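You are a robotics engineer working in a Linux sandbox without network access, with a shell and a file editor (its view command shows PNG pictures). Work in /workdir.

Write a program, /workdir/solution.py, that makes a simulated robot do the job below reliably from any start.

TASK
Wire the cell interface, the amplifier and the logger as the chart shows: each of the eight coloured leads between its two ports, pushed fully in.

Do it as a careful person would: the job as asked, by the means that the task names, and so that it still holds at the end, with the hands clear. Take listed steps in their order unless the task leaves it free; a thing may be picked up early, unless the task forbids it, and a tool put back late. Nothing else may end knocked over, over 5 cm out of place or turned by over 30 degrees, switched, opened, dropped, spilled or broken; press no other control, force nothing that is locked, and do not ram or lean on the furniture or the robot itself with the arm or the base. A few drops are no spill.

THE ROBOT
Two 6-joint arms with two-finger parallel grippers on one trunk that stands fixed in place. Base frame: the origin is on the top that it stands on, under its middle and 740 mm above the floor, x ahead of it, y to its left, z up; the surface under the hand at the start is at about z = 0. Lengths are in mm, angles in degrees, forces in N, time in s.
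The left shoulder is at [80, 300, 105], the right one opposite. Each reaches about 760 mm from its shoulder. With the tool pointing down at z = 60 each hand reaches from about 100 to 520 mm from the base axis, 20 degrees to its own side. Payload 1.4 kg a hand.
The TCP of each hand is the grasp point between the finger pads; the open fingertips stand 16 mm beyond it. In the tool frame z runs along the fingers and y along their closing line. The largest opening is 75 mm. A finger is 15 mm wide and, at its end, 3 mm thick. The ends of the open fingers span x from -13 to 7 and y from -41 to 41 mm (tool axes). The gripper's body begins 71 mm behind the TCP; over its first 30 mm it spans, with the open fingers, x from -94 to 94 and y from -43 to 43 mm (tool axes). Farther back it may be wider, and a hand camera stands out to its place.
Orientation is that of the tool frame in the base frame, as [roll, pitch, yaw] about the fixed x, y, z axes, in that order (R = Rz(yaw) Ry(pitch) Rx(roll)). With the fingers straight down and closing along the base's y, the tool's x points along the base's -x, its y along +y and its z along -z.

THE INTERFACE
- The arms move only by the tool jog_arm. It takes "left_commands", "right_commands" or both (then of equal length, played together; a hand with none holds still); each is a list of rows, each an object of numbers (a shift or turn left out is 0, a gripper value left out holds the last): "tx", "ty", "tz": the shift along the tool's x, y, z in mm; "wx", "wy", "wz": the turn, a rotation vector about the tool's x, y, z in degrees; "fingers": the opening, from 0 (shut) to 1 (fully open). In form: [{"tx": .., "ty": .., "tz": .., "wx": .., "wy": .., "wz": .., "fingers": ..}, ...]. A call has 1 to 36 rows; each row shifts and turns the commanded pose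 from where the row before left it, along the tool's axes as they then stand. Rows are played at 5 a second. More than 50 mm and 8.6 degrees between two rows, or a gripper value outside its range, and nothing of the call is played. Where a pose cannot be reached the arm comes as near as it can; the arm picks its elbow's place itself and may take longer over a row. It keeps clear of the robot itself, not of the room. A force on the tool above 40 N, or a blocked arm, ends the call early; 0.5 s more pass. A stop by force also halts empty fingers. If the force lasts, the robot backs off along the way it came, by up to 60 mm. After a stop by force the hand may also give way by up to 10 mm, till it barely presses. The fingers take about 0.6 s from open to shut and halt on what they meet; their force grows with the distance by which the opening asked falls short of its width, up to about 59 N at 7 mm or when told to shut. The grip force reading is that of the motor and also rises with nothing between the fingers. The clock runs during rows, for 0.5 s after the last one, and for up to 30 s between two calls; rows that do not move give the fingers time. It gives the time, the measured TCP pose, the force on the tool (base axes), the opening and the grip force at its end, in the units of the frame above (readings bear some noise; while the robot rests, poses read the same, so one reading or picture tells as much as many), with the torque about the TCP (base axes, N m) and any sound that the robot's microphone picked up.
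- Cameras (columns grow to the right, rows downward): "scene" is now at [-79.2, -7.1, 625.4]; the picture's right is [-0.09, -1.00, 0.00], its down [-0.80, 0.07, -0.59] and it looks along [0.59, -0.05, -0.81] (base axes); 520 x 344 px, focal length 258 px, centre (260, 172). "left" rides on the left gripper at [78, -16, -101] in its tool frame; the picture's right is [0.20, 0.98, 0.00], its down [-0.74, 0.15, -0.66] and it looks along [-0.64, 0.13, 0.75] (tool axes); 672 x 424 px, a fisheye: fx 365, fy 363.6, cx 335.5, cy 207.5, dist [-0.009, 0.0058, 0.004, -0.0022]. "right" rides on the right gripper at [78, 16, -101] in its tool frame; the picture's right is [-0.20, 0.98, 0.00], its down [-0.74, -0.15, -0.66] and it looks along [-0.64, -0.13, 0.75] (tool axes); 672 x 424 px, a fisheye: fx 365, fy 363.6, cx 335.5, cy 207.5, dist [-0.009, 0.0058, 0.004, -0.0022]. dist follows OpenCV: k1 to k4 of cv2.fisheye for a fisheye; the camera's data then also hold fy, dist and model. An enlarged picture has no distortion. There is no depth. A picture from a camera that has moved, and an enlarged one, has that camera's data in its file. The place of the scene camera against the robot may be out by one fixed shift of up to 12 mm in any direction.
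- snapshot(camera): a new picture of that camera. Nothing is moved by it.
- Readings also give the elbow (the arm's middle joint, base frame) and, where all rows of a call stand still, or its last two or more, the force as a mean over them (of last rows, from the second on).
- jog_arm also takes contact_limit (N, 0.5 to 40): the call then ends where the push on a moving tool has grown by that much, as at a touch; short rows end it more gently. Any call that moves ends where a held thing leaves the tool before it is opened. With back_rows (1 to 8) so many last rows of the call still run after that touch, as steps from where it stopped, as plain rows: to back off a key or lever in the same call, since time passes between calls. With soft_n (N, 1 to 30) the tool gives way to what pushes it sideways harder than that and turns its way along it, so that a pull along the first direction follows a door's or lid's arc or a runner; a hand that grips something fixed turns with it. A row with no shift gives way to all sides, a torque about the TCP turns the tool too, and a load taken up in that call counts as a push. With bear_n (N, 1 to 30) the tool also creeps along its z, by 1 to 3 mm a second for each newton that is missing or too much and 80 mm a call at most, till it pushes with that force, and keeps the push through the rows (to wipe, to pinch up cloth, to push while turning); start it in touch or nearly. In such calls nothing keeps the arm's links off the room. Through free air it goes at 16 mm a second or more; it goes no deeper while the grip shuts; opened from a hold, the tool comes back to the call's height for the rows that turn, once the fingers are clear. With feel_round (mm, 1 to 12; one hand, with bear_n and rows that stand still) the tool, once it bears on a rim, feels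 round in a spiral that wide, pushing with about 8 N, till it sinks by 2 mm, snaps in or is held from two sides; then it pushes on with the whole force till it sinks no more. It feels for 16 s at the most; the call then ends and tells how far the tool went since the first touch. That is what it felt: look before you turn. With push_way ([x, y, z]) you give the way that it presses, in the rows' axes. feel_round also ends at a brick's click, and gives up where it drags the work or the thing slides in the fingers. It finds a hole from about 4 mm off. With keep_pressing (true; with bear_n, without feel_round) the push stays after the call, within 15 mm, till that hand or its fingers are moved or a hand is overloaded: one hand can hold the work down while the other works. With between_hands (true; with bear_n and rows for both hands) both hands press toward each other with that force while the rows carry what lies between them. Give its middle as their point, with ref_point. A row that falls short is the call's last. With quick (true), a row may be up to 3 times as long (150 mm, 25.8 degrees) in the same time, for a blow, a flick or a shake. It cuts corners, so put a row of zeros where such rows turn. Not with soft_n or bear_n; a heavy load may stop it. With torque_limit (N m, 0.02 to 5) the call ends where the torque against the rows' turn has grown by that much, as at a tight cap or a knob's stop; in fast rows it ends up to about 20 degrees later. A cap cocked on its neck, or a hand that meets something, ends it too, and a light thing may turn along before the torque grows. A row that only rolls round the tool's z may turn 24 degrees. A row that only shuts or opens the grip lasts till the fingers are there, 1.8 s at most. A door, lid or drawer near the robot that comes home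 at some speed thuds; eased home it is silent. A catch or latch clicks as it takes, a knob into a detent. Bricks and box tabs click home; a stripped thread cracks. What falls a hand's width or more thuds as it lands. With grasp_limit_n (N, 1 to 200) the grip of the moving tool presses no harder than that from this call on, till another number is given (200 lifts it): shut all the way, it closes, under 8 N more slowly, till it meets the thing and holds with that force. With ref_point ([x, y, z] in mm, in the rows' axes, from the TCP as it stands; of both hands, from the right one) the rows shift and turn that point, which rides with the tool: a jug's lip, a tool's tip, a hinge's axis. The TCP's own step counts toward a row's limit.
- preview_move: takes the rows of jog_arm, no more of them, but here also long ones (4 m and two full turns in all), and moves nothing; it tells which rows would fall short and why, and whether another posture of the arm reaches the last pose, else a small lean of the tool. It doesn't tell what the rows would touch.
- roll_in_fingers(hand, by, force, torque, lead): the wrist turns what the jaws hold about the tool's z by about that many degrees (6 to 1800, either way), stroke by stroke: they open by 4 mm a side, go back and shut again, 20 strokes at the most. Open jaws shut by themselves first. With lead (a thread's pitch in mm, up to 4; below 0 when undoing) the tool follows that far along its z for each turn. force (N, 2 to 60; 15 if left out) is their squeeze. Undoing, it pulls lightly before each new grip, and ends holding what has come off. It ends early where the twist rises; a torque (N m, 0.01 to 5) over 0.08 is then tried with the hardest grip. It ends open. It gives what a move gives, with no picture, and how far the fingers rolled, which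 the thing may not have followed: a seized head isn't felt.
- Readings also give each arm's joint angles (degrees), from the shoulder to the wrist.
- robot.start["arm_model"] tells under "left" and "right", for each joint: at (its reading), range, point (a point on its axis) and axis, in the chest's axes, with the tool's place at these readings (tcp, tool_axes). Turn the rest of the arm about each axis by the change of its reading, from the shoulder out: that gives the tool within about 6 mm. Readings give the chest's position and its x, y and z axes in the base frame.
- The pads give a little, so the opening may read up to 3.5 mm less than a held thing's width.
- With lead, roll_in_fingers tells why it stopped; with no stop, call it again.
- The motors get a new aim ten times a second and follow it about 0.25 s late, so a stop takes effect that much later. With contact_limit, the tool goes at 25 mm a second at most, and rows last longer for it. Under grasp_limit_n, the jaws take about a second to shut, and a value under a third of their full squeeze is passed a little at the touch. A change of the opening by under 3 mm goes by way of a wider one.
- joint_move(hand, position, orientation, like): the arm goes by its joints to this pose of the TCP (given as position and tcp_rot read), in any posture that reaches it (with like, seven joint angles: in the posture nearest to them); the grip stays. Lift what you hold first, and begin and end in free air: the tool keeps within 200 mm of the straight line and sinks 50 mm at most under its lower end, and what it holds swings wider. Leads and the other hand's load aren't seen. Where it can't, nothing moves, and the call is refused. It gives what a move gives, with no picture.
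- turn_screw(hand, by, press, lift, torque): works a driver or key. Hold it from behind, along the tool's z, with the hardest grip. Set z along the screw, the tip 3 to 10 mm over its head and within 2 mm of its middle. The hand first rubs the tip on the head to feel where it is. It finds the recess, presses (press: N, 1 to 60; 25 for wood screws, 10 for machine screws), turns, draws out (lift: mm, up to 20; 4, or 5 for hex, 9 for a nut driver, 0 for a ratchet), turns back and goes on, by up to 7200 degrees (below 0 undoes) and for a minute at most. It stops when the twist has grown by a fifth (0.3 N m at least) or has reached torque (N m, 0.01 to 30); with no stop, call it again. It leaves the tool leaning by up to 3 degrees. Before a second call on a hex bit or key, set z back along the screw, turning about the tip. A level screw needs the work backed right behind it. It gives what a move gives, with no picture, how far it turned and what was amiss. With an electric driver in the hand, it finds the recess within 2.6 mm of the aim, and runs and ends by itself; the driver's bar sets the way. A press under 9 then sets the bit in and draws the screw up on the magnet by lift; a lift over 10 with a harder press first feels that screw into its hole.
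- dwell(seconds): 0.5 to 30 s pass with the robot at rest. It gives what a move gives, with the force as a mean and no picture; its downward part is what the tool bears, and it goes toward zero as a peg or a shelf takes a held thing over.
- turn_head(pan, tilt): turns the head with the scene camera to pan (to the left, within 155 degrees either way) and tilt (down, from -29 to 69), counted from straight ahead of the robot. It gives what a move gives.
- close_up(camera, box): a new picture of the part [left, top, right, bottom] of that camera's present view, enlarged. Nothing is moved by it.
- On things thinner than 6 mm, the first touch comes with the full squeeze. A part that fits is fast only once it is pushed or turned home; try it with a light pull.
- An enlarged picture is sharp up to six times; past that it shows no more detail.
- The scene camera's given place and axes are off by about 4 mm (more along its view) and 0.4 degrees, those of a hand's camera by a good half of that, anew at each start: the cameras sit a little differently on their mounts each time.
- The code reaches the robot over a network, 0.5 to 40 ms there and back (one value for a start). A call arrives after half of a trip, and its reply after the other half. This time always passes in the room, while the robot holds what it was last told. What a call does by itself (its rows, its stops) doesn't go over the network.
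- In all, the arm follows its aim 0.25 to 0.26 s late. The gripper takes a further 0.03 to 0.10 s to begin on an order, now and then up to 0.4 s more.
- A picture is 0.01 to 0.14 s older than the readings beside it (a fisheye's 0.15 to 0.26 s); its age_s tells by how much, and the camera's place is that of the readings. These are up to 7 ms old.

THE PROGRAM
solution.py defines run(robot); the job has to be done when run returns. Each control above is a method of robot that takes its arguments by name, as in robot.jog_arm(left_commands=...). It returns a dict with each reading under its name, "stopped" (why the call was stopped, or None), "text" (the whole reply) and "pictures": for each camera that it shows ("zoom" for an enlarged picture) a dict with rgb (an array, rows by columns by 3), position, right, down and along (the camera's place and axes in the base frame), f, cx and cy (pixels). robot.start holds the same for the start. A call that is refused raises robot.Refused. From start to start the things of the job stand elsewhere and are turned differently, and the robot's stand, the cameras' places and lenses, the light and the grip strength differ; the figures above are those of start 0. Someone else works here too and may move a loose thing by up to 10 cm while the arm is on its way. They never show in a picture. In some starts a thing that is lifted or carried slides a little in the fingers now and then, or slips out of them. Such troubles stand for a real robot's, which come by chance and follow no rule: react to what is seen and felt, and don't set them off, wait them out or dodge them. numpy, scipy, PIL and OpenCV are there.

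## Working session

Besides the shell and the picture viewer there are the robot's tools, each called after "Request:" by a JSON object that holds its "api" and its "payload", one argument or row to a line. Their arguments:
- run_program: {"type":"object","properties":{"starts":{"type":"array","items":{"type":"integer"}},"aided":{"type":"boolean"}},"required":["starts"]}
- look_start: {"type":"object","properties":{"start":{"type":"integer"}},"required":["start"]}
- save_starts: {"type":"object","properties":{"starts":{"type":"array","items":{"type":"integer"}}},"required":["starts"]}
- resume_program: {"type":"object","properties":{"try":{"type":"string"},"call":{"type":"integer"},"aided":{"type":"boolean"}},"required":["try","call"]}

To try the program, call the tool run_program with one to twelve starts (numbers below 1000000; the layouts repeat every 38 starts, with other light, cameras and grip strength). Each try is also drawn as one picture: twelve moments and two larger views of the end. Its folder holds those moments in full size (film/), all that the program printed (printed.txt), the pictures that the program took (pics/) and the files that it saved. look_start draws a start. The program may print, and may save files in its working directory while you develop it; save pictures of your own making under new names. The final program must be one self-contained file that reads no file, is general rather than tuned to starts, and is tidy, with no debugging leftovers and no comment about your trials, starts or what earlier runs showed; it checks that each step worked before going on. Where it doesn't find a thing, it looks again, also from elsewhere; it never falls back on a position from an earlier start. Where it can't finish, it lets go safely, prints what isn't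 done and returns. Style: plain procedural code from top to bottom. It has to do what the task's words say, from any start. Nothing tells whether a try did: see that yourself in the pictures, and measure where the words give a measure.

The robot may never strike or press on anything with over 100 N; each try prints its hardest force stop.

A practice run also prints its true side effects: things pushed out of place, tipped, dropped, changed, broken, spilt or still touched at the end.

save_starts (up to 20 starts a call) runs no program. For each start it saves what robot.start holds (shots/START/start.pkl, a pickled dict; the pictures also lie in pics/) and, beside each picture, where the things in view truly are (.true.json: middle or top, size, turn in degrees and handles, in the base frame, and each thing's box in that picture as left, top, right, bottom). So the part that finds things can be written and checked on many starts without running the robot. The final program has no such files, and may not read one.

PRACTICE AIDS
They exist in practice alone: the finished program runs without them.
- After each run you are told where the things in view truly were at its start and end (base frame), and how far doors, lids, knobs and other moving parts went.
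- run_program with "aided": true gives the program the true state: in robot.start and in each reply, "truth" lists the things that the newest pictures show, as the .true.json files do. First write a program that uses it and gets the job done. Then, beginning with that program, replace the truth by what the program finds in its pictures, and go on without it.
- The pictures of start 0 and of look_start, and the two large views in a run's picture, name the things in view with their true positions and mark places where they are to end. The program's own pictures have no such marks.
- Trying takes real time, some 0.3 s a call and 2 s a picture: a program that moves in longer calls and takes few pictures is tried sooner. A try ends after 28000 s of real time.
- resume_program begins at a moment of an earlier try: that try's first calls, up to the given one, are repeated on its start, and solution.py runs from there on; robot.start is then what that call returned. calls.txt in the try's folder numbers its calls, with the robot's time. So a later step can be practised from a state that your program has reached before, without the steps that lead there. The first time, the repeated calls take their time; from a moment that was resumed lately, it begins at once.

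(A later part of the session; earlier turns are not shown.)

Request:
{"api": "run_program", "payload": {
  "starts": [1056,1063,1044,1061,1040,1058,1048,1052,1029,1034,1030,1043]
}}

```text
start 1056: the program ran to its end; ended at 2388 s after 1749 calls; force stops 0; side effects: none; picture: runs/058_start1056/film.png
truly, at the start (base frame, mm): yellow lead middle [99.0, 87.0, 3.0]; yellow plug middle [147.0, 263.0, 7.0], turned -91.0 degrees; yellow plug middle [50.0, -89.0, 7.0], turned -127.0 degrees; purple lead middle [194.0, 190.0, 3.0]; purple plug middle [202.0, 8.0, 7.0], turned -109.0 degrees; white lead middle [248.0, 199.0, 3.0]; white plug middle [237.0, 382.0, 7.0], turned -66.0 degrees; white plug middle [257.0, 17.0, 7.0], turned -102.0 degrees; red lead middle [297.0, 201.0, 3.0]; red plug middle [281.0, 382.0, 7.0], turned -68.0 degrees; red plug middle [311.0, 19.0, 7.0], turned -105.0 degrees; green lead middle [153.0, -370.0, 3.0]; green plug middle [144.0, -188.0, 7.0], turned -67.0 degrees; green plug middle [160.0, -552.0, 7.0], turned -103.0 degrees; black lead middle [201.0, -295.0, 3.0]; black plug middle [184.0, -113.0, 7.0], turned -64.0 degrees
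truly, at the end (base frame, mm): yellow lead middle [274.0, -7.0, 38.0]; yellow plug middle [349.0, -133.0, 42.0], turned 88.0 degrees; yellow plug middle [349.0, 121.0, 42.0], turned 91.0 degrees; purple lead middle [260.0, -72.0, 29.0]; purple plug middle [348.0, -165.0, 42.0], turned 98.0 degrees; purple plug middle [349.0, 25.0, 42.0], turned -102.0 degrees; white lead middle [243.0, -279.0, 19.0]; white plug middle [314.0, -330.0, 42.0], turned 63.0 degrees; white plug middle [348.0, -229.0, 42.0], turned -162.0 degrees; red lead middle [277.0, 59.0, 25.0]; red plug middle [349.0, -69.0, 42.0], turned 46.0 degrees; red plug middle [349.0, 185.0, 42.0], turned -119.0 degrees; green lead middle [257.0, -6.0, 26.0]; green plug middle [349.0, 89.0, 42.0], turned 51.0 degrees; green plug middle [349.0, -101.0, 42.0], turned -135.0 degrees; black lead middle [230.0, -353.0, 13.0]
blue lead: something is under the fingers
white lead: the panel is not seen well
yellow lead: the right arm finds no free way
not done, or not seen to be fully in: white, black

start 1063: the program ran to its end; ended at 1194 s after 856 calls; force stops 0; side effects: none; picture: runs/058_start1063/film.png
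truly, at the start (base frame, mm): yellow lead middle [161.0, 68.0, 5.0]; yellow plug middle [217.0, 239.0, 7.0], turned -115.0 degrees; yellow plug middle [107.0, -104.0, 7.0], turned -129.0 degrees; purple lead middle [176.0, 141.0, 3.0]; purple plug middle [171.0, 323.0, 7.0], turned -67.0 degrees; purple plug middle [187.0, -40.0, 7.0], turned -115.0 degrees; white lead middle [290.0, 161.0, 3.0]; white plug middle [293.0, 344.0, 7.0], turned -70.0 degrees; white plug middle [286.0, -21.0, 7.0], turned -106.0 degrees; red lead middle [357.0, 178.0, 3.0]; red plug middle [374.0, 360.0, 7.0], turned -79.0 degrees; red plug middle [338.0, -3.0, 7.0], turned -115.0 degrees; green lead middle [232.0, -408.0, 3.0]; green plug middle [247.0, -225.0, 7.0], turned -74.0 degrees; green plug middle [216.0, -589.0, 7.0], turned -110.0 degrees; black lead middle [342.0, -196.0, 4.0]
truly, at the end (base frame, mm): yellow lead middle [324.0, -6.0, 32.0]; yellow plug middle [399.0, -133.0, 42.0], turned -51.0 degrees; yellow plug middle [398.0, 121.0, 42.0], turned -178.0 degrees; purple lead middle [310.0, -71.0, 25.0]; purple plug middle [399.0, -165.0, 42.0], turned -9.0 degrees; purple plug middle [399.0, 25.0, 42.0], turned -167.0 degrees; white lead middle [304.0, -275.0, 23.0]; white plug middle [394.0, -329.0, 42.0], turned -17.0 degrees; white plug middle [398.0, -229.0, 42.0], turned -129.0 degrees; red lead middle [327.0, 58.0, 25.0]; red plug middle [399.0, -69.0, 42.0], turned 16.0 degrees; red plug middle [399.0, 185.0, 42.0], turned 124.0 degrees; green lead middle [314.0, -6.0, 26.0]; green plug middle [399.0, -101.0, 42.0], turned 12.0 degrees; green plug middle [399.0, 89.0, 42.0], turned -109.0 degrees; black lead middle [293.0, -302.0, 21.0]
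black lead: there is no room for the hand
all eight leads are fully in

start 1044: the program ran to its end; ended at 995 s after 728 calls; force stops 0; side effects: none; picture: runs/058_start1044/film.png
truly, at the start (base frame, mm): yellow lead middle [137.0, 27.0, 3.0]; yellow plug middle [153.0, 209.0, 7.0], turned -81.0 degrees; yellow plug middle [120.0, -154.0, 7.0], turned -117.0 degrees; purple lead middle [251.0, 93.0, 3.0]; purple plug middle [253.0, 276.0, 7.0], turned -77.0 degrees; purple plug middle [248.0, -89.0, 7.0], turned -112.0 degrees; white lead middle [192.0, 4.0, 3.0]; white plug middle [191.0, 187.0, 7.0], turned -69.0 degrees; white plug middle [191.0, -178.0, 7.0], turned -105.0 degrees; red lead middle [374.0, 84.0, 3.0]; red plug middle [426.0, 259.0, 7.0], turned -62.0 degrees; red plug middle [368.0, -102.0, 7.0], turned -141.0 degrees; green lead middle [233.0, -405.0, 3.0]; green plug middle [231.0, -222.0, 7.0], turned -68.0 degrees; green plug middle [232.0, -587.0, 7.0], turned -105.0 degrees; black lead middle [336.0, -474.0, 3.0]
truly, at the end (base frame, mm): yellow lead middle [310.0, -60.0, 36.0]; yellow plug middle [399.0, -183.0, 42.0], turned 55.0 degrees; yellow plug middle [370.0, 75.0, 42.0], turned -129.0 degrees; purple lead middle [300.0, -122.0, 21.0]; purple plug middle [399.0, -215.0, 42.0], turned 89.0 degrees; purple plug middle [377.0, -21.0, 42.0], turned -102.0 degrees; white lead middle [297.0, -327.0, 23.0]; white plug middle [399.0, -279.0, 42.0], turned -42.0 degrees; white plug middle [399.0, -373.0, 42.0], turned 173.0 degrees; red lead middle [307.0, 15.0, 25.0]; red plug middle [399.0, -119.0, 42.0], turned -69.0 degrees; red plug middle [365.0, 139.0, 42.0], turned -128.0 degrees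; green lead middle [299.0, -58.0, 33.0]; green plug middle [398.0, -151.0, 42.0], turned -2.0 degrees; green plug middle [372.0, 43.0, 42.0], turned -91.0 degrees; black lead middle [296.0, -360.0, 22.0]
all eight leads are fully in

start 1061: the program ran to its end; ended at 975 s after 688 calls; force stops 0; side effects: none; picture: runs/058_start1061/film.png
truly, at the start (base frame, mm): yellow lead middle [160.0, 295.0, 3.0]; yellow plug middle [199.0, 473.0, 7.0], turned -88.0 degrees; yellow plug middle [120.0, 117.0, 7.0], turned -124.0 degrees; purple lead middle [256.0, 283.0, 3.0]; purple plug middle [252.0, 465.0, 7.0], turned -75.0 degrees; purple plug middle [258.0, 100.0, 7.0], turned -111.0 degrees; white lead middle [301.0, 260.0, 3.0]; white plug middle [305.0, 443.0, 7.0], turned -71.0 degrees; white plug middle [294.0, 78.0, 7.0], turned -107.0 degrees; red lead middle [348.0, 266.0, 3.0]; red plug middle [367.0, 448.0, 7.0], turned -79.0 degrees; red plug middle [328.0, 85.0, 7.0], turned -116.0 degrees; green lead middle [241.0, -265.0, 3.0]; green plug middle [223.0, -85.0, 7.0], turned -68.0 degrees; green plug middle [256.0, -446.0, 7.0], turned -101.0 degrees; black lead middle [234.0, -157.0, 5.0]
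truly, at the end (base frame, mm): yellow lead middle [314.0, 144.0, 33.0]; yellow plug middle [384.0, 276.0, 42.0], turned -152.0 degrees; yellow plug middle [399.0, 17.0, 42.0], turned -176.0 degrees; purple lead middle [315.0, 64.0, 25.0]; purple plug middle [390.0, 180.0, 42.0], turned 16.0 degrees; purple plug middle [399.0, -15.0, 42.0], turned -133.0 degrees; white lead middle [291.0, -121.0, 22.0]; white plug middle [367.0, -175.0, 42.0], turned 82.0 degrees; white plug middle [398.0, -79.0, 42.0], turned -162.0 degrees; red lead middle [321.0, 208.0, 21.0]; red plug middle [399.0, 81.0, 42.0], turned 23.0 degrees; red plug middle [380.0, 339.0, 42.0], turned 138.0 degrees; green lead middle [312.0, 164.0, 25.0]; green plug middle [398.0, 49.0, 42.0], turned -90.0 degrees; green plug middle [386.0, 244.0, 42.0], turned -86.0 degrees; black lead middle [283.0, -148.0, 21.0]
all eight leads are fully in

start 1040: the program ran to its end; ended at 1136 s after 786 calls; force stops 0; side effects: none; picture: runs/058_start1040/film.png
truly, at the start (base frame, mm): yellow lead middle [186.0, 216.0, 8.0]; yellow plug middle [187.0, 31.0, 7.0], turned -85.0 degrees; purple lead middle [158.0, 141.0, 3.0]; purple plug middle [187.0, 321.0, 7.0], turned -118.0 degrees; purple plug middle [127.0, -39.0, 7.0], turned -118.0 degrees; white lead middle [325.0, 187.0, 3.0]; white plug middle [381.0, 363.0, 7.0], turned -92.0 degrees; white plug middle [285.0, 7.0, 7.0], turned 151.0 degrees; red lead middle [342.0, 185.0, 4.0]; red plug middle [334.0, 367.0, 7.0], turned -63.0 degrees; red plug middle [353.0, 5.0, 7.0], turned 180.0 degrees; green lead middle [231.0, -357.0, 3.0]; green plug middle [186.0, -181.0, 7.0], turned -50.0 degrees; green plug middle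 [296.0, -529.0, 7.0], turned -111.0 degrees; black lead middle [363.0, -362.0, 3.0]; black plug middle [378.0, -180.0, 7.0], turned -75.0 degrees
truly, at the end (base frame, mm): yellow lead middle [324.0, 42.0, 31.0]; yellow plug middle [398.0, -83.0, 42.0], turned 16.0 degrees; yellow plug middle [399.0, 171.0, 42.0], turned -146.0 degrees; purple lead middle [309.0, -20.0, 26.0]; purple plug middle [398.0, -115.0, 42.0], turned -14.0 degrees; purple plug middle [399.0, 75.0, 42.0], turned -157.0 degrees; white lead middle [299.0, -223.0, 26.0]; white plug middle [385.0, -275.0, 42.0], turned 29.0 degrees; white plug middle [399.0, -179.0, 42.0], turned -106.0 degrees; red lead middle [328.0, 107.0, 23.0]; red plug middle [399.0, -19.0, 42.0], turned 15.0 degrees; red plug middle [399.0, 235.0, 42.0], turned 111.0 degrees; green lead middle [312.0, 38.0, 29.0]; green plug middle [398.0, -51.0, 42.0], turned -5.0 degrees; green plug middle [399.0, 139.0, 42.0], turned -107.0 degrees; black lead middle [290.0, -252.0, 21.0]
all eight leads are fully in

start 1058: the program ran to its end; ended at 1101 s after 773 calls; force stops 0; side effects: none; picture: runs/058_start1058/film.png
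truly, at the start (base frame, mm): yellow lead middle [223.0, 110.0, 3.0]; yellow plug middle [224.0, 293.0, 7.0], turned -76.0 degrees; yellow plug middle [221.0, -72.0, 7.0], turned -112.0 degrees; purple lead middle [263.0, 150.0, 3.0]; purple plug middle [262.0, 333.0, 7.0], turned -76.0 degrees; purple plug middle [262.0, -32.0, 7.0], turned -112.0 degrees; white lead middle [302.0, 177.0, 3.0]; white plug middle [297.0, 360.0, 7.0], turned -67.0 degrees; white plug middle [306.0, -5.0, 7.0], turned -104.0 degrees; red lead middle [386.0, 140.0, 3.0]; red plug middle [459.0, 305.0, 7.0], turned 5.0 degrees; red plug middle [373.0, -50.0, 7.0], turned 121.0 degrees; green lead middle [170.0, -335.0, 3.0]; green plug middle [165.0, -152.0, 7.0], turned -68.0 degrees; green plug middle [174.0, -517.0, 7.0], turned -104.0 degrees; black lead middle [243.0, -367.0, 3.0]
truly, at the end (base frame, mm): yellow lead middle [315.0, -15.0, 23.0]; yellow plug middle [399.0, -133.0, 42.0], turned -1.0 degrees; yellow plug middle [371.0, 120.0, 42.0], turned -124.0 degrees; purple lead middle [311.0, -93.0, 26.0]; purple plug middle [380.0, 24.0, 42.0], turned 86.0 degrees; purple plug middle [399.0, -165.0, 42.0], turned -89.0 degrees; white lead middle [308.0, -277.0, 19.0]; white plug middle [399.0, -323.0, 42.0], turned 7.0 degrees; white plug middle [399.0, -229.0, 42.0], turned -117.0 degrees; red lead middle [307.0, 58.0, 19.0]; red plug middle [365.0, 184.0, 42.0], turned -39.0 degrees; red plug middle [399.0, -69.0, 42.0], turned -125.0 degrees; green lead middle [300.0, -14.0, 33.0]; green plug middle [398.0, -101.0, 42.0], turned -1.0 degrees; green plug middle [374.0, 88.0, 42.0], turned -128.0 degrees; black lead middle [298.0, -310.0, 22.0]
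red lead: something is under the fingers
all eight leads are fully in

start 1048: the program ran to its end; ended at 1080 s after 757 calls; force stops 0; side effects: none; picture: runs/058_start1048/film.png
truly, at the start (base frame, mm): yellow lead middle [118.0, 51.0, 3.0]; yellow plug middle [126.0, 233.0, 7.0], turned -78.0 degrees; yellow plug middle [109.0, -131.0, 7.0], turned -114.0 degrees; purple lead middle [211.0, 84.0, 3.0]; purple plug middle [163.0, 261.0, 7.0], turned -61.0 degrees; purple plug middle [257.0, -92.0, 7.0], turned -97.0 degrees; white lead middle [312.0, 120.0, 3.0]; white plug middle [309.0, 302.0, 7.0], turned -68.0 degrees; white plug middle [314.0, -63.0, 7.0], turned -104.0 degrees; red lead middle [385.0, 118.0, 3.0]; red plug middle [437.0, 293.0, 7.0], turned -83.0 degrees; red plug middle [351.0, -61.0, 7.0], turned -129.0 degrees; green lead middle [177.0, -380.0, 3.0]; green plug middle [215.0, -201.0, 7.0], turned -81.0 degrees; green plug middle [137.0, -557.0, 7.0], turned -118.0 degrees; black lead middle [248.0, -363.0, 3.0]
truly, at the end (base frame, mm): yellow lead middle [314.0, -60.0, 36.0]; yellow plug middle [399.0, -183.0, 42.0], turned 78.0 degrees; yellow plug middle [383.0, 72.0, 42.0], turned -158.0 degrees; purple lead middle [308.0, -123.0, 24.0]; purple plug middle [399.0, -215.0, 42.0], turned 86.0 degrees; purple plug middle [390.0, -24.0, 42.0], turned -100.0 degrees; white lead middle [303.0, -322.0, 23.0]; white plug middle [398.0, -373.0, 42.0], turned 90.0 degrees; white plug middle [399.0, -279.0, 42.0], turned 100.0 degrees; red lead middle [312.0, 6.0, 23.0]; red plug middle [378.0, 136.0, 42.0], turned 1.0 degrees; red plug middle [399.0, -119.0, 42.0], turned -94.0 degrees; green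 lead middle [308.0, -59.0, 23.0]; green plug middle [399.0, -151.0, 42.0], turned 28.0 degrees; green plug middle [385.0, 40.0, 42.0], turned 163.0 degrees; black lead middle [307.0, -360.0, 25.0]
all eight leads are fully in

start 1052: the program ran to its end; ended at 1032 s after 738 calls; force stops 0; side effects: none; picture: runs/058_start1052/film.png
truly, at the start (base frame, mm): yellow lead middle [117.0, -29.0, 3.0]; yellow plug middle [93.0, 152.0, 7.0], turned -68.0 degrees; yellow plug middle [140.0, -210.0, 7.0], turned -104.0 degrees; purple lead middle [216.0, 112.0, 3.0]; purple plug middle [194.0, 293.0, 7.0], turned -69.0 degrees; purple plug middle [238.0, -69.0, 7.0], turned -105.0 degrees; white lead middle [304.0, 141.0, 3.0]; white plug middle [310.0, 324.0, 7.0], turned -71.0 degrees; white plug middle [296.0, -41.0, 7.0], turned -107.0 degrees; red lead middle [396.0, 124.0, 3.0]; red plug middle [437.0, 302.0, 7.0], turned -86.0 degrees; red plug middle [353.0, -54.0, 7.0], turned -123.0 degrees; green lead middle [169.0, -289.0, 3.0]; green plug middle [166.0, -106.0, 7.0], turned -68.0 degrees; green plug middle [170.0, -471.0, 7.0], turned -105.0 degrees; black lead middle [226.0, -303.0, 5.0]
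truly, at the end (base frame, mm): yellow lead middle [324.0, -57.0, 38.0]; yellow plug middle [399.0, -183.0, 42.0], turned 93.0 degrees; yellow plug middle [399.0, 71.0, 42.0], turned -39.0 degrees; purple lead middle [311.0, -120.0, 22.0]; purple plug middle [398.0, -215.0, 42.0], turned 73.0 degrees; purple plug middle [398.0, -25.0, 42.0], turned 178.0 degrees; white lead middle [301.0, -323.0, 20.0]; white plug middle [385.0, -379.0, 42.0], turned 13.0 degrees; white plug middle [398.0, -279.0, 42.0], turned -137.0 degrees; red lead middle [327.0, 8.0, 25.0]; red plug middle [399.0, -119.0, 42.0], turned 26.0 degrees; red plug middle [399.0, 135.0, 42.0], turned 113.0 degrees; green lead middle [307.0, -57.0, 24.0]; green plug middle [399.0, 39.0, 42.0], turned 75.0 degrees; green plug middle [399.0, -151.0, 42.0], turned -133.0 degrees; black lead middle [289.0, -352.0, 22.0]
all eight leads are fully in

start 1029: the program ran to its end; ended at 1332 s after 887 calls; force stops 0; side effects: none; picture: runs/058_start1029/film.png
truly, at the start (base frame, mm): yellow lead middle [190.0, 288.0, 3.0]; yellow plug middle [178.0, 471.0, 7.0], turned -72.0 degrees; yellow plug middle [200.0, 106.0, 7.0], turned -108.0 degrees; purple lead middle [261.0, 320.0, 3.0]; purple plug middle [268.0, 503.0, 7.0], turned -78.0 degrees; purple plug middle [252.0, 138.0, 7.0], turned -114.0 degrees; white lead middle [305.0, 310.0, 3.0]; white plug middle [304.0, 493.0, 7.0], turned -69.0 degrees; white plug middle [304.0, 128.0, 7.0], turned -106.0 degrees; red lead middle [373.0, 288.0, 3.0]; red plug middle [403.0, 470.0, 7.0], turned -25.0 degrees; red plug middle [383.0, 105.0, 7.0], turned -124.0 degrees; green lead middle [123.0, -84.0, 3.0]; green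 plug middle [64.0, 89.0, 7.0], turned -50.0 degrees; green plug middle [181.0, -257.0, 7.0], turned -87.0 degrees; black lead middle [214.0, -172.0, 3.0]
truly, at the end (base frame, mm): yellow lead middle [316.0, 135.0, 22.0]; yellow plug middle [399.0, 17.0, 42.0], turned 49.0 degrees; yellow plug middle [372.0, 276.0, 42.0], turned -114.0 degrees; purple lead middle [315.0, 60.0, 22.0]; purple plug middle [384.0, 181.0, 42.0], turned 84.0 degrees; purple plug middle [398.0, -15.0, 42.0], turned -99.0 degrees; white lead middle [303.0, -134.0, 20.0]; white plug middle [398.0, -79.0, 42.0], turned 66.0 degrees; white plug middle [399.0, -173.0, 42.0], turned 71.0 degrees; red lead middle [312.0, 214.0, 20.0]; red plug middle [399.0, 81.0, 42.0], turned -88.0 degrees; red plug middle [364.0, 340.0, 42.0], turned 98.0 degrees; green lead middle [324.0, 168.0, 43.0]; green plug middle [376.0, 244.0, 42.0], turned 144.0 degrees; green plug middle [399.0, 49.0, 42.0], turned 90.0 degrees; black lead middle [296.0, -161.0, 28.0]
white lead: the plug is not seen well in the fingers
white lead: the fingers shut on 17.6 mm
all eight leads are fully in

start 1034: the program ran to its end; ended at 1069 s after 747 calls; force stops 0; side effects: none; picture: runs/058_start1034/film.png
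truly, at the start (base frame, mm): yellow lead middle [157.0, 17.0, 3.0]; yellow plug middle [125.0, 197.0, 7.0], turned -66.0 degrees; yellow plug middle [187.0, -163.0, 7.0], turned -102.0 degrees; purple lead middle [265.0, 115.0, 3.0]; purple plug middle [261.0, 297.0, 7.0], turned -75.0 degrees; purple plug middle [268.0, -68.0, 7.0], turned -110.0 degrees; white lead middle [358.0, 108.0, 3.0]; white plug middle [410.0, 282.0, 7.0], turned -76.0 degrees; white plug middle [305.0, -66.0, 7.0], turned -124.0 degrees; red lead middle [372.0, 75.0, 4.0]; red plug middle [370.0, 255.0, 7.0], turned -88.0 degrees; red plug middle [374.0, -106.0, 7.0], turned -128.0 degrees; green lead middle [176.0, -364.0, 4.0]; green plug middle [134.0, -186.0, 7.0], turned 63.0 degrees; green plug middle [225.0, -542.0, 7.0], turned -69.0 degrees; black lead middle [221.0, -376.0, 3.0]
truly, at the end (base frame, mm): yellow lead middle [318.0, -58.0, 33.0]; yellow plug middle [399.0, -183.0, 42.0], turned 80.0 degrees; yellow plug middle [385.0, 74.0, 42.0], turned -89.0 degrees; purple lead middle [303.0, -121.0, 26.0]; purple plug middle [398.0, -215.0, 42.0], turned -58.0 degrees; purple plug middle [390.0, -22.0, 42.0], turned 100.0 degrees; white lead middle [289.0, -325.0, 21.0]; white plug middle [398.0, -279.0, 42.0], turned 10.0 degrees; white plug middle [378.0, -381.0, 42.0], turned -174.0 degrees; red lead middle [320.0, 6.0, 23.0]; red plug middle [399.0, -119.0, 42.0], turned 44.0 degrees; red plug middle [382.0, 138.0, 42.0], turned -142.0 degrees; green lead middle [301.0, -60.0, 28.0]; green plug middle [387.0, 42.0, 42.0], turned 28.0 degrees; green plug middle [399.0, -151.0, 42.0], turned -125.0 degrees; black lead middle [289.0, -359.0, 23.0]
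all eight leads are fully in

start 1030: the program ran to its end; ended at 1028 s after 729 calls; force stops 0; side effects: none; picture: runs/058_start1030/film.png
truly, at the start (base frame, mm): yellow lead middle [197.0, 125.0, 3.0]; yellow plug middle [213.0, 307.0, 7.0], turned -81.0 degrees; yellow plug middle [179.0, -57.0, 7.0], turned -117.0 degrees; purple lead middle [252.0, 161.0, 3.0]; purple plug middle [269.0, 342.0, 7.0], turned -81.0 degrees; purple plug middle [234.0, -21.0, 7.0], turned -117.0 degrees; white lead middle [392.0, 195.0, 3.0]; white plug middle [400.0, 378.0, 7.0], turned -72.0 degrees; white plug middle [382.0, 13.0, 7.0], turned -108.0 degrees; red lead middle [335.0, 201.0, 3.0]; red plug middle [331.0, 384.0, 7.0], turned -72.0 degrees; red plug middle [336.0, 19.0, 7.0], turned -109.0 degrees; green lead middle [154.0, -306.0, 3.0]; green plug middle [177.0, -124.0, 7.0], turned -76.0 degrees; green plug middle [130.0, -486.0, 7.0], turned -113.0 degrees; black lead middle [242.0, -298.0, 3.0]
truly, at the end (base frame, mm): yellow lead middle [324.0, -6.0, 35.0]; yellow plug middle [399.0, -133.0, 42.0], turned 57.0 degrees; yellow plug middle [399.0, 121.0, 42.0], turned 143.0 degrees; purple lead middle [309.0, -71.0, 25.0]; purple plug middle [399.0, -165.0, 42.0], turned 108.0 degrees; purple plug middle [399.0, 25.0, 42.0], turned -112.0 degrees; white lead middle [308.0, -277.0, 20.0]; white plug middle [398.0, -323.0, 42.0], turned -29.0 degrees; white plug middle [398.0, -229.0, 42.0], turned -122.0 degrees; red lead middle [326.0, 58.0, 26.0]; red plug middle [399.0, -69.0, 42.0], turned 37.0 degrees; red plug middle [399.0, 185.0, 42.0], turned 126.0 degrees; green lead middle [311.0, -8.0, 31.0]; green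 plug middle [398.0, -101.0, 42.0], turned 50.0 degrees; green plug middle [399.0, 89.0, 42.0], turned -57.0 degrees; black lead middle [307.0, -309.0, 22.0]
all eight leads are fully in

start 1043: the program ran to its end; ended at 1469 s after 1001 calls; force stops 0; side effects: none; picture: runs/058_start1043/film.png
truly, at the start (base frame, mm): yellow lead middle [151.0, 83.0, 4.0]; yellow plug middle [187.0, 260.0, 7.0], turned -92.0 degrees; yellow plug middle [113.0, -96.0, 7.0], turned 173.0 degrees; purple lead middle [189.0, 182.0, 3.0]; purple plug middle [245.0, 355.0, 7.0], turned -93.0 degrees; purple plug middle [130.0, 10.0, 7.0], turned -129.0 degrees; white lead middle [345.0, 279.0, 3.0]; white plug middle [377.0, 459.0, 7.0], turned -79.0 degrees; white plug middle [312.0, 100.0, 7.0], turned -116.0 degrees; red lead middle [363.0, 204.0, 3.0]; red plug middle [429.0, 372.0, 7.0], turned -84.0 degrees; red plug middle [335.0, 19.0, 7.0], turned -158.0 degrees; green lead middle [206.0, -192.0, 3.0]; green plug middle [203.0, -12.0, 7.0], turned -74.0 degrees; green plug middle [242.0, -367.0, 7.0], turned -85.0 degrees; black lead middle [239.0, -205.0, 4.0]
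truly, at the end (base frame, mm): yellow lead middle [320.0, 40.0, 31.0]; yellow plug middle [384.0, 172.0, 42.0], turned -153.0 degrees; purple lead middle [320.0, -44.0, 28.0]; purple plug middle [394.0, 77.0, 42.0], turned 61.0 degrees; purple plug middle [399.0, -115.0, 42.0], turned -100.0 degrees; white lead middle [301.0, -229.0, 19.0]; white plug middle [381.0, -279.0, 42.0], turned 148.0 degrees; white plug middle [398.0, -179.0, 42.0], turned -113.0 degrees; red lead middle [311.0, 118.0, 22.0]; red plug middle [399.0, -19.0, 42.0], turned -50.0 degrees; red plug middle [378.0, 236.0, 42.0], turned -149.0 degrees; green lead middle [310.0, 40.0, 21.0]; green plug middle [398.0, -51.0, 42.0], turned -15.0 degrees; green plug middle [388.0, 140.0, 42.0], turned -125.0 degrees; black lead middle [291.0, -255.0, 27.0]; black plug middle [380.0, -311.0, 42.0], turned 100.0 degrees
black lead: the plug is not where it was
black lead: the plug is not where it was
black lead: the plug is not where it was
black lead: the plug is not where it was
black lead: the plug is not where it was
black lead: the plug is not where it was
all eight leads are fully in
```

```bash
cd /workdir; cat dev/clog.sh; grep -n "step\|-> s\|>>>\|BOX\|STOP\|HEARD" runs/058_start1056/log.txt | cut -c1-210 | head -120
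```

```text
#!/bin/bash
for r in "$@"; do echo "## $r"; grep -E -- '-> s|>>>|STOP|HEARD|TEXT|seated \(|BOX|end;' runs/$r/log.txt | sed -e 's/score.*//' -e 's/ boxes.*//' -e 's/    -> / /' -e 's/\.0 / /g' | cut -c1-150 | awk '/seated \(/{printf " =>%s", $NF; next}{printf "\n%s", $0}'; echo; done
11:[42 t50] == step 2 seated 0 plugs blu(320,-160,99|2.09) blu(385,-508,-78|2.09)
12:[42 t50]    -> s2 blue [ 385. -508.] -78 right grasp 0 4 cost 2419 MOVE to [ 230. -150.] 90 land 230 -507 -90 cpu 3.5
17:[69 t103] == step 3 seated 0 plugs blu(254,-507,-72|2.23) blu(228,-151,90|2.15)
18:[69 t103]    -> s3 blue [ 254. -507.] -72 right grasp 0 42 cost 865 port (1, 5) land 240 -454 -65 cpu 3.0
35:[109 t164] == step 4 seated 1 plugs blu(236,-429,-78|2.19)
36:[109 t164]    -> s4 blue [ 236. -429.] -78 right grasp 0 42 cost 127 port (0, 4)  cpu 1.4
38:[116 t178] STOP stopped in row 4 (right hand): the force on the tool changed by as much as was asked; the commanded pose now l
39:[117 t179] STOP stopped in row 3 (right hand): the force on the tool changed by as much as was asked; the commanded pose now l
41:[117 t181] >>> blue lead: something is under the fingers
42:[130 t188] == step 5 seated 1 plugs blu(236,-429,-78|2.19)
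43:[130 t188]    -> s5 blue [ 236. -429.] -78 right grasp 24 42 cost 469 port (0, 4)  cpu 1.7
62:[175 t243] == step 6 seated 2 plugs red(277,378,93|2.08) red(302,23,-87|1.94)
63:[175 t243]    -> s6 red [277. 378.] 93 left grasp 0 42 cost 2592 port (1, 1) land 239 190 65 cpu 2.5
79:[213 t301] == step 7 seated 3 plugs red(258,174,69|2.10)
80:[213 t301]    -> s7 red [258. 174.] 69 right grasp 0 42 cost 1 port (0, 0)  cpu 1.0
97:[253 t349] == step 8 seated 4 plugs ora(298,-79,81|2.07) ora(262,-436,-93|2.04)
98:[253 t349]    -> s8 orange [ 262. -436.] -93 right grasp 0 42 cost 2680 port (1, 0) land 220 -296 -69 cpu 2.8
115:[294 t408] == step 9 seated 5 plugs ora(238,-295,-69|2.22)
116:[294 t408]    -> s9 orange [ 238. -295.] -69 right grasp 0 42 cost 1 port (0, 1)  cpu 1.1
133:[334 t459] == step 10 seated 6 plugs whi(236,378,87|1.77)
134:[334 t459]    -> s10 white [236. 378.] 87 left grasp 0 42 cost 3025 MOVE to [137.6 -94.8] -105 land 230 250 75 cpu 1.9
139:[360 t504] == step 11 seated 6 plugs whi(140,-96,-105|2.08) whi(205,247,78|1.84)
140:[360 t504]    -> s11 white [205. 247.] 78 right grasp 0 42 cost 863 port (1, 6) land 274 -486 -57 cpu 1.3
159:[403 t566] == step 12 seated 7 plugs whi(284,-457,-51|2.13)
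160:[403 t566]    -> s12 white [ 284. -457.] -51 right grasp 0 42 cost 1 port (2, 0)  cpu 1.4
180:[434 t612] >>> white lead: the panel is not seen well
181:[445 t618] BOX MOVED 2 [-17.2   0.6   0.    0.    0.    2.6]
182:[445 t618] == step 13 seated 8 plugs pur(182,370,90|2.12) pur(193,14,-84|2.12)
183:[445 t618]    -> s13 purple [193.  14.] -84 left grasp 0 42 cost 3072 port (0, 5) land 260 284 61 cpu 2.4
199:[483 t675] == step 14 seated 9 plugs pur(264,282,63|2.13)
200:[483 t675]    -> s14 purple [264. 282.] 63 left grasp 0 42 cost 1 port (1, 4)  cpu 1.0
217:[520 t725] == step 15 seated 10 plugs bla(198,-471,-81|2.14) bla(174,-117,87|2.14) gre(142,-544,-87|2.17) gre(132,-190,90|2.17)
218:[520 t725]    -> s15 green [ 142. -544.] -87 right grasp 0 42 cost 3374 port (1, 2) land 162 146 81 cpu 3.4
234:[559 t787] == step 16 seated 11 plugs gre(187,140,78|2.12)
235:[559 t787]    -> s16 green [187. 140.] 78 right grasp 0 42 cost 1 port (0, 3)  cpu 1.1
251:[596 t835] == step 17 seated 12 plugs bla(174,-116,90|2.14) bla(198,-471,-81|2.12) yel(41,-82,-105|2.19) yel(141,262,75|2.17)
252:[596 t835]    -> s17 black [ 174. -116.] 90 right grasp 0 42 cost 3698 port (1, 7) land 307 -511 -49 cpu 4.2
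269:[635 t895] == step 18 seated 13 plugs bla(247,-484,-48|2.12)
270:[635 t895]    -> s18 black [ 247. -484.] -48 right grasp 0 42 cost 1001 MOVE to [ 248.6 -485. ] -63  cpu 1.7
275:[660 t925] == step 19 seated 13 plugs bla(249,-486,-57|2.11)
276:[660 t925]    -> s19 black [ 222. -434.] -84 right grasp 0 4 cost 1092 DRAW to [ 165.8 -392.7] -84  cpu 2.5
277:[667 t941] STOP stopped in row 4 (right hand): the force on the tool changed by as much as was asked; the commanded pose now l
279:[684 t958] == step 20 seated 13 plugs bla(188,-446,-57|2.10)
280:[684 t958]    -> s20 black [ 188. -446.] -57 right grasp 0 4 cost 3324 MOVE to [ 195.6 -470.9] -77  cpu 2.2
285:[709 t990] == step 21 seated 13 plugs bla(196,-473,-69|2.07) yel(41,-82,-105|2.19) yel(141,262,75|2.16)
286:[709 t990]    -> s21 yellow [ 41. -82.] -105 right grasp 166 42 cost 3757 MOVE to [ 190. -157.] -90 land 190 200 90 cpu 5.0
290:[718 t1016] >>> yellow lead: the right arm finds no free way
293:[735 t1035] == step 22 seated 13 plugs bla(196,-473,-69|2.08) yel(147,274,60|2.22) yel(122,-44,-57|2.19)
294:[735 t1035]    -> s22 yellow [122. -44.] -57 left grasp -24 42 cost 3707 port (0, 2) land 313 368 49 cpu 6.2
310:[773 t1097] == step 23 seated 14 plugs yel(300,344,42|2.22)
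311:[773 t1097]    -> s23 yellow [300. 344.] 42 left grasp 0 42 cost 0 port (1, 3)  cpu 1.5
327:[811 t1148] == step 24 seated 15 plugs bla(196,-473,-69|2.05)
328:[811 t1148]    -> s24 black [ 196. -473.] -69 right grasp 0 42 cost 4460 MOVE to [ 222.8 -479.7] -70  cpu 3.6
333:[836 t1182] == step 25 seated 15 plugs bla(222,-480,-63|2.13)
334:[836 t1182]    -> s25 black [ 201. -415.] -89 right grasp 0 42 cost 1611 DRAW to [ 193.2 -345.2] -89  cpu 2.6
335:[843 t1198] STOP stopped in row 4 (right hand): the force on the tool changed by as much as was asked; the commanded pose now l
337:[860 t1215] == step 26 seated 15 plugs bla(214,-414,-51|2.13)
338:[860 t1215]    -> s26 black [ 214. -414.] -51 right grasp 0 22 cost 6786 MOVE to [ 215.  -508.7] -70  cpu 2.3
343:[885 t1249] == step 27 seated 15 plugs bla(216,-509,-69|2.09)
344:[885 t1249]    -> s27 black [ 202. -422.] -83 right grasp 0 42 cost 1983 DRAW to [ 195.  -352.9] -83  cpu 2.4
345:[892 t1265] STOP stopped in row 4 (right hand): the force on the tool changed by as much as was asked; the commanded pose now l
347:[909 t1282] == step 28 seated 15 plugs bla(202,-444,-60|2.10)
348:[909 t1282]    -> s28 black [ 202. -444.] -60 right grasp 0 22 cost 9050 MOVE to [ 215.  -508.7] -70  cpu 4.0
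353:[934 t1318] == step 29 seated 15 plugs bla(217,-508,-69|2.08)
354:[934 t1318]    -> s29 black [ 217. -508.] -69 right grasp 0 42 cost 10265 MOVE to [ 222.8 -479.7] -70  cpu 3.5
359:[959 t1351] == step 30 seated 15 plugs bla(224,-480,-60|2.07)
360:[959 t1351]    -> s30 black [ 224. -480.] -60 right grasp 0 42 cost 11431 MOVE to [ 249.7 -485.2] -63  cpu 2.1
365:[984 t1382] == step 31 seated 15 plugs bla(250,-484,-54|2.07)
366:[984 t1382]    -> s31 black [ 250. -484.] -54 right grasp 0 42 cost 12466 MOVE to [ 249.7 -485.2] -63  cpu 2.9
371:[1009 t1415] == step 32 seated 15 plugs bla(250,-485,-57|2.09)
372:[1009 t1415]    -> s32 black [ 250. -485.] -57 right grasp 0 42 cost 13635 MOVE to [ 196.7 -471. ] -77  cpu 3.3
377:[1034 t1448] == step 33 seated 15 plugs bla(196,-472,-69|2.09)
378:[1034 t1448]    -> s33 black [ 196. -472.] -69 right grasp 0 42 cost 14843 MOVE to [ 249.7 -485.2] -63  cpu 3.3
383:[1059 t1481] == step 34 seated 15 plugs bla(249,-484,-54|2.09)
384:[1059 t1481]    -> s34 black [ 249. -484.] -54 right grasp 0 42 cost 15924 MOVE to [ 196.7 -471. ] -77  cpu 4.7
389:[1084 t1517] == step 35 seated 15 plugs bla(196,-470,-69|2.09)
390:[1084 t1517]    -> s35 black [ 196. -470.] -69 right grasp 0 42 cost 17266 MOVE to [ 215.  -508.7] -70  cpu 2.8
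395:[1109 t1549] == step 36 seated 15 plugs bla(216,-506,-69|2.09)
396:[1109 t1549]    -> s36 black [ 216. -506.] -69 right grasp 0 42 cost 18320 MOVE to [ 196.7 -471. ] -77  cpu 1.9
401:[1134 t1580] == step 37 seated 15 plugs bla(196,-471,-69|2.07)
402:[1134 t1580]    -> s37 black [ 196. -471.] -69 right grasp 0 42 cost 19435 MOVE to [ 222.8 -479.7] -70  cpu 2.5
407:[1159 t1611] == step 38 seated 15 plugs bla(224,-479,-63|2.06)
408:[1159 t1611]    -> s38 black [ 224. -479.] -63 right grasp 0 42 cost 20752 MOVE to [ 249.7 -485.2] -63  cpu 2.3
413:[1184 t1643] == step 39 seated 15 plugs bla(250,-484,-60|2.05)
414:[1184 t1643]    -> s39 black [ 250. -484.] -60 right grasp 0 42 cost 21766 MOVE to [ 249.7 -485.2] -63  cpu 3.4
419:[1209 t1676] == step 40 seated 15 plugs bla(250,-485,-57|2.11)
420:[1209 t1676]    -> s40 black [ 250. -485.] -57 right grasp 0 42 cost 22906 MOVE to [ 196.7 -471. ] -77  cpu 4.0
425:[1234 t1711] == step 41 seated 15 plugs bla(196,-471,-69|2.05)
426:[1234 t1711]    -> s41 black [ 196. -471.] -69 right grasp 0 42 cost 23912 MOVE to [ 215.  -508.7] -70  cpu 3.0
431:[1259 t1743] == step 42 seated 15 plugs bla(216,-506,-69|2.10)
432:[1259 t1743]    -> s42 black [ 216. -506.] -69 right grasp 0 42 cost 25274 MOVE to [ 249.7 -485.2] -63  cpu 3.2
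437:[1284 t1776] == step 43 seated 15 plugs bla(249,-484,-57|2.08)
438:[1284 t1776]    -> s43 black [ 249. -484.] -57 right grasp 0 42 cost 26370 MOVE to [ 222.8 -479.7] -70  cpu 2.8
443:[1309 t1809] == step 44 seated 15 plugs bla(224,-479,-63|2.14)
444:[1309 t1809]    -> s44 black [ 224. -479.] -63 right grasp 0 42 cost 27404 MOVE to [ 222.8 -479.7] -70  cpu 2.5
449:[1334 t1840] == step 45 seated 15 plugs bla(224,-480,-63|2.10)
450:[1334 t1840]    -> s45 black [ 224. -480.] -63 right grasp 0 42 cost 28542 MOVE to [ 196.7 -471. ] -77  cpu 3.5
455:[1359 t1874] == step 46 seated 15 plugs bla(197,-470,-69|2.08)
456:[1359 t1874]    -> s46 black [ 197. -470.] -69 right grasp 0 42 cost 29878 MOVE to [ 249.7 -485.2] -63  cpu 2.3
461:[1384 t1906] == step 47 seated 15 plugs bla(250,-484,-57|2.11)
462:[1384 t1906]    -> s47 black [ 250. -484.] -57 right grasp 0 42 cost 30920 MOVE to [ 215.  -508.7] -70  cpu 2.3
467:[1409 t1937] == step 48 seated 15 plugs bla(216,-506,-66|2.05)
468:[1409 t1937]    -> s48 black [ 216. -506.] -66 right grasp 0 42 cost 32332 MOVE to [ 222.8 -479.7] -70  cpu 3.3
473:[1434 t1970] == step 49 seated 15 plugs bla(223,-478,-60|2.13)
474:[1434 t1970]    -> s49 black [ 223. -478.] -60 right grasp 0 42 cost 33346 MOVE to [ 215.  -508.7] -70  cpu 2.5
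479:[1459 t2002] == step 50 seated 15 plugs bla(216,-508,-66|2.06)
480:[1459 t2002]    -> s50 black [ 216. -508.] -66 right grasp 0 42 cost 34668 MOVE to [ 196.7 -471. ] -77  cpu 3.1
485:[1484 t2034] == step 51 seated 15 plugs bla(197,-470,-69|2.07)
486:[1484 t2034]    -> s51 black [ 197. -470.] -69 right grasp 0 42 cost 35433 MOVE to [ 196.7 -471. ] -77  cpu 3.3
491:[1509 t2067] == step 52 seated 15 plugs bla(198,-472,-69|2.04)
492:[1509 t2067]    -> s52 black [ 198. -472.] -69 right grasp 0 42 cost 36987 MOVE to [ 249.7 -485.2] -63  cpu 3.8
497:[1534 t2102] == step 53 seated 15 plugs bla(249,-484,-57|2.07)
498:[1534 t2102]    -> s53 black [ 249. -484.] -57 right grasp 0 42 cost 38179 MOVE to [ 215.  -508.7] -70  cpu 3.5
503:[1559 t2135] == step 54 seated 15 plugs bla(216,-506,-66|2.05)
504:[1559 t2135]    -> s54 black [ 216. -506.] -66 right grasp 0 42 cost 39166 MOVE to [ 196.7 -471. ] -77  cpu 2.8
509:[1584 t2167] == step 55 seated 15 plugs bla(196,-470,-72|2.01)
510:[1584 t2167]    -> s55 black [ 196. -470.] -72 right grasp 0 42 cost 40438 MOVE to [ 215.  -508.7] -70  cpu 2.5
515:[1609 t2198] == step 56 seated 15 plugs bla(216,-506,-69|2.07)
516:[1609 t2198]    -> s56 black [ 216. -506.] -69 right grasp 0 42 cost 41399 MOVE to [ 222.8 -479.7] -70  cpu 2.9
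521:[1634 t2230] == step 57 seated 15 plugs bla(224,-479,-60|2.08)
```

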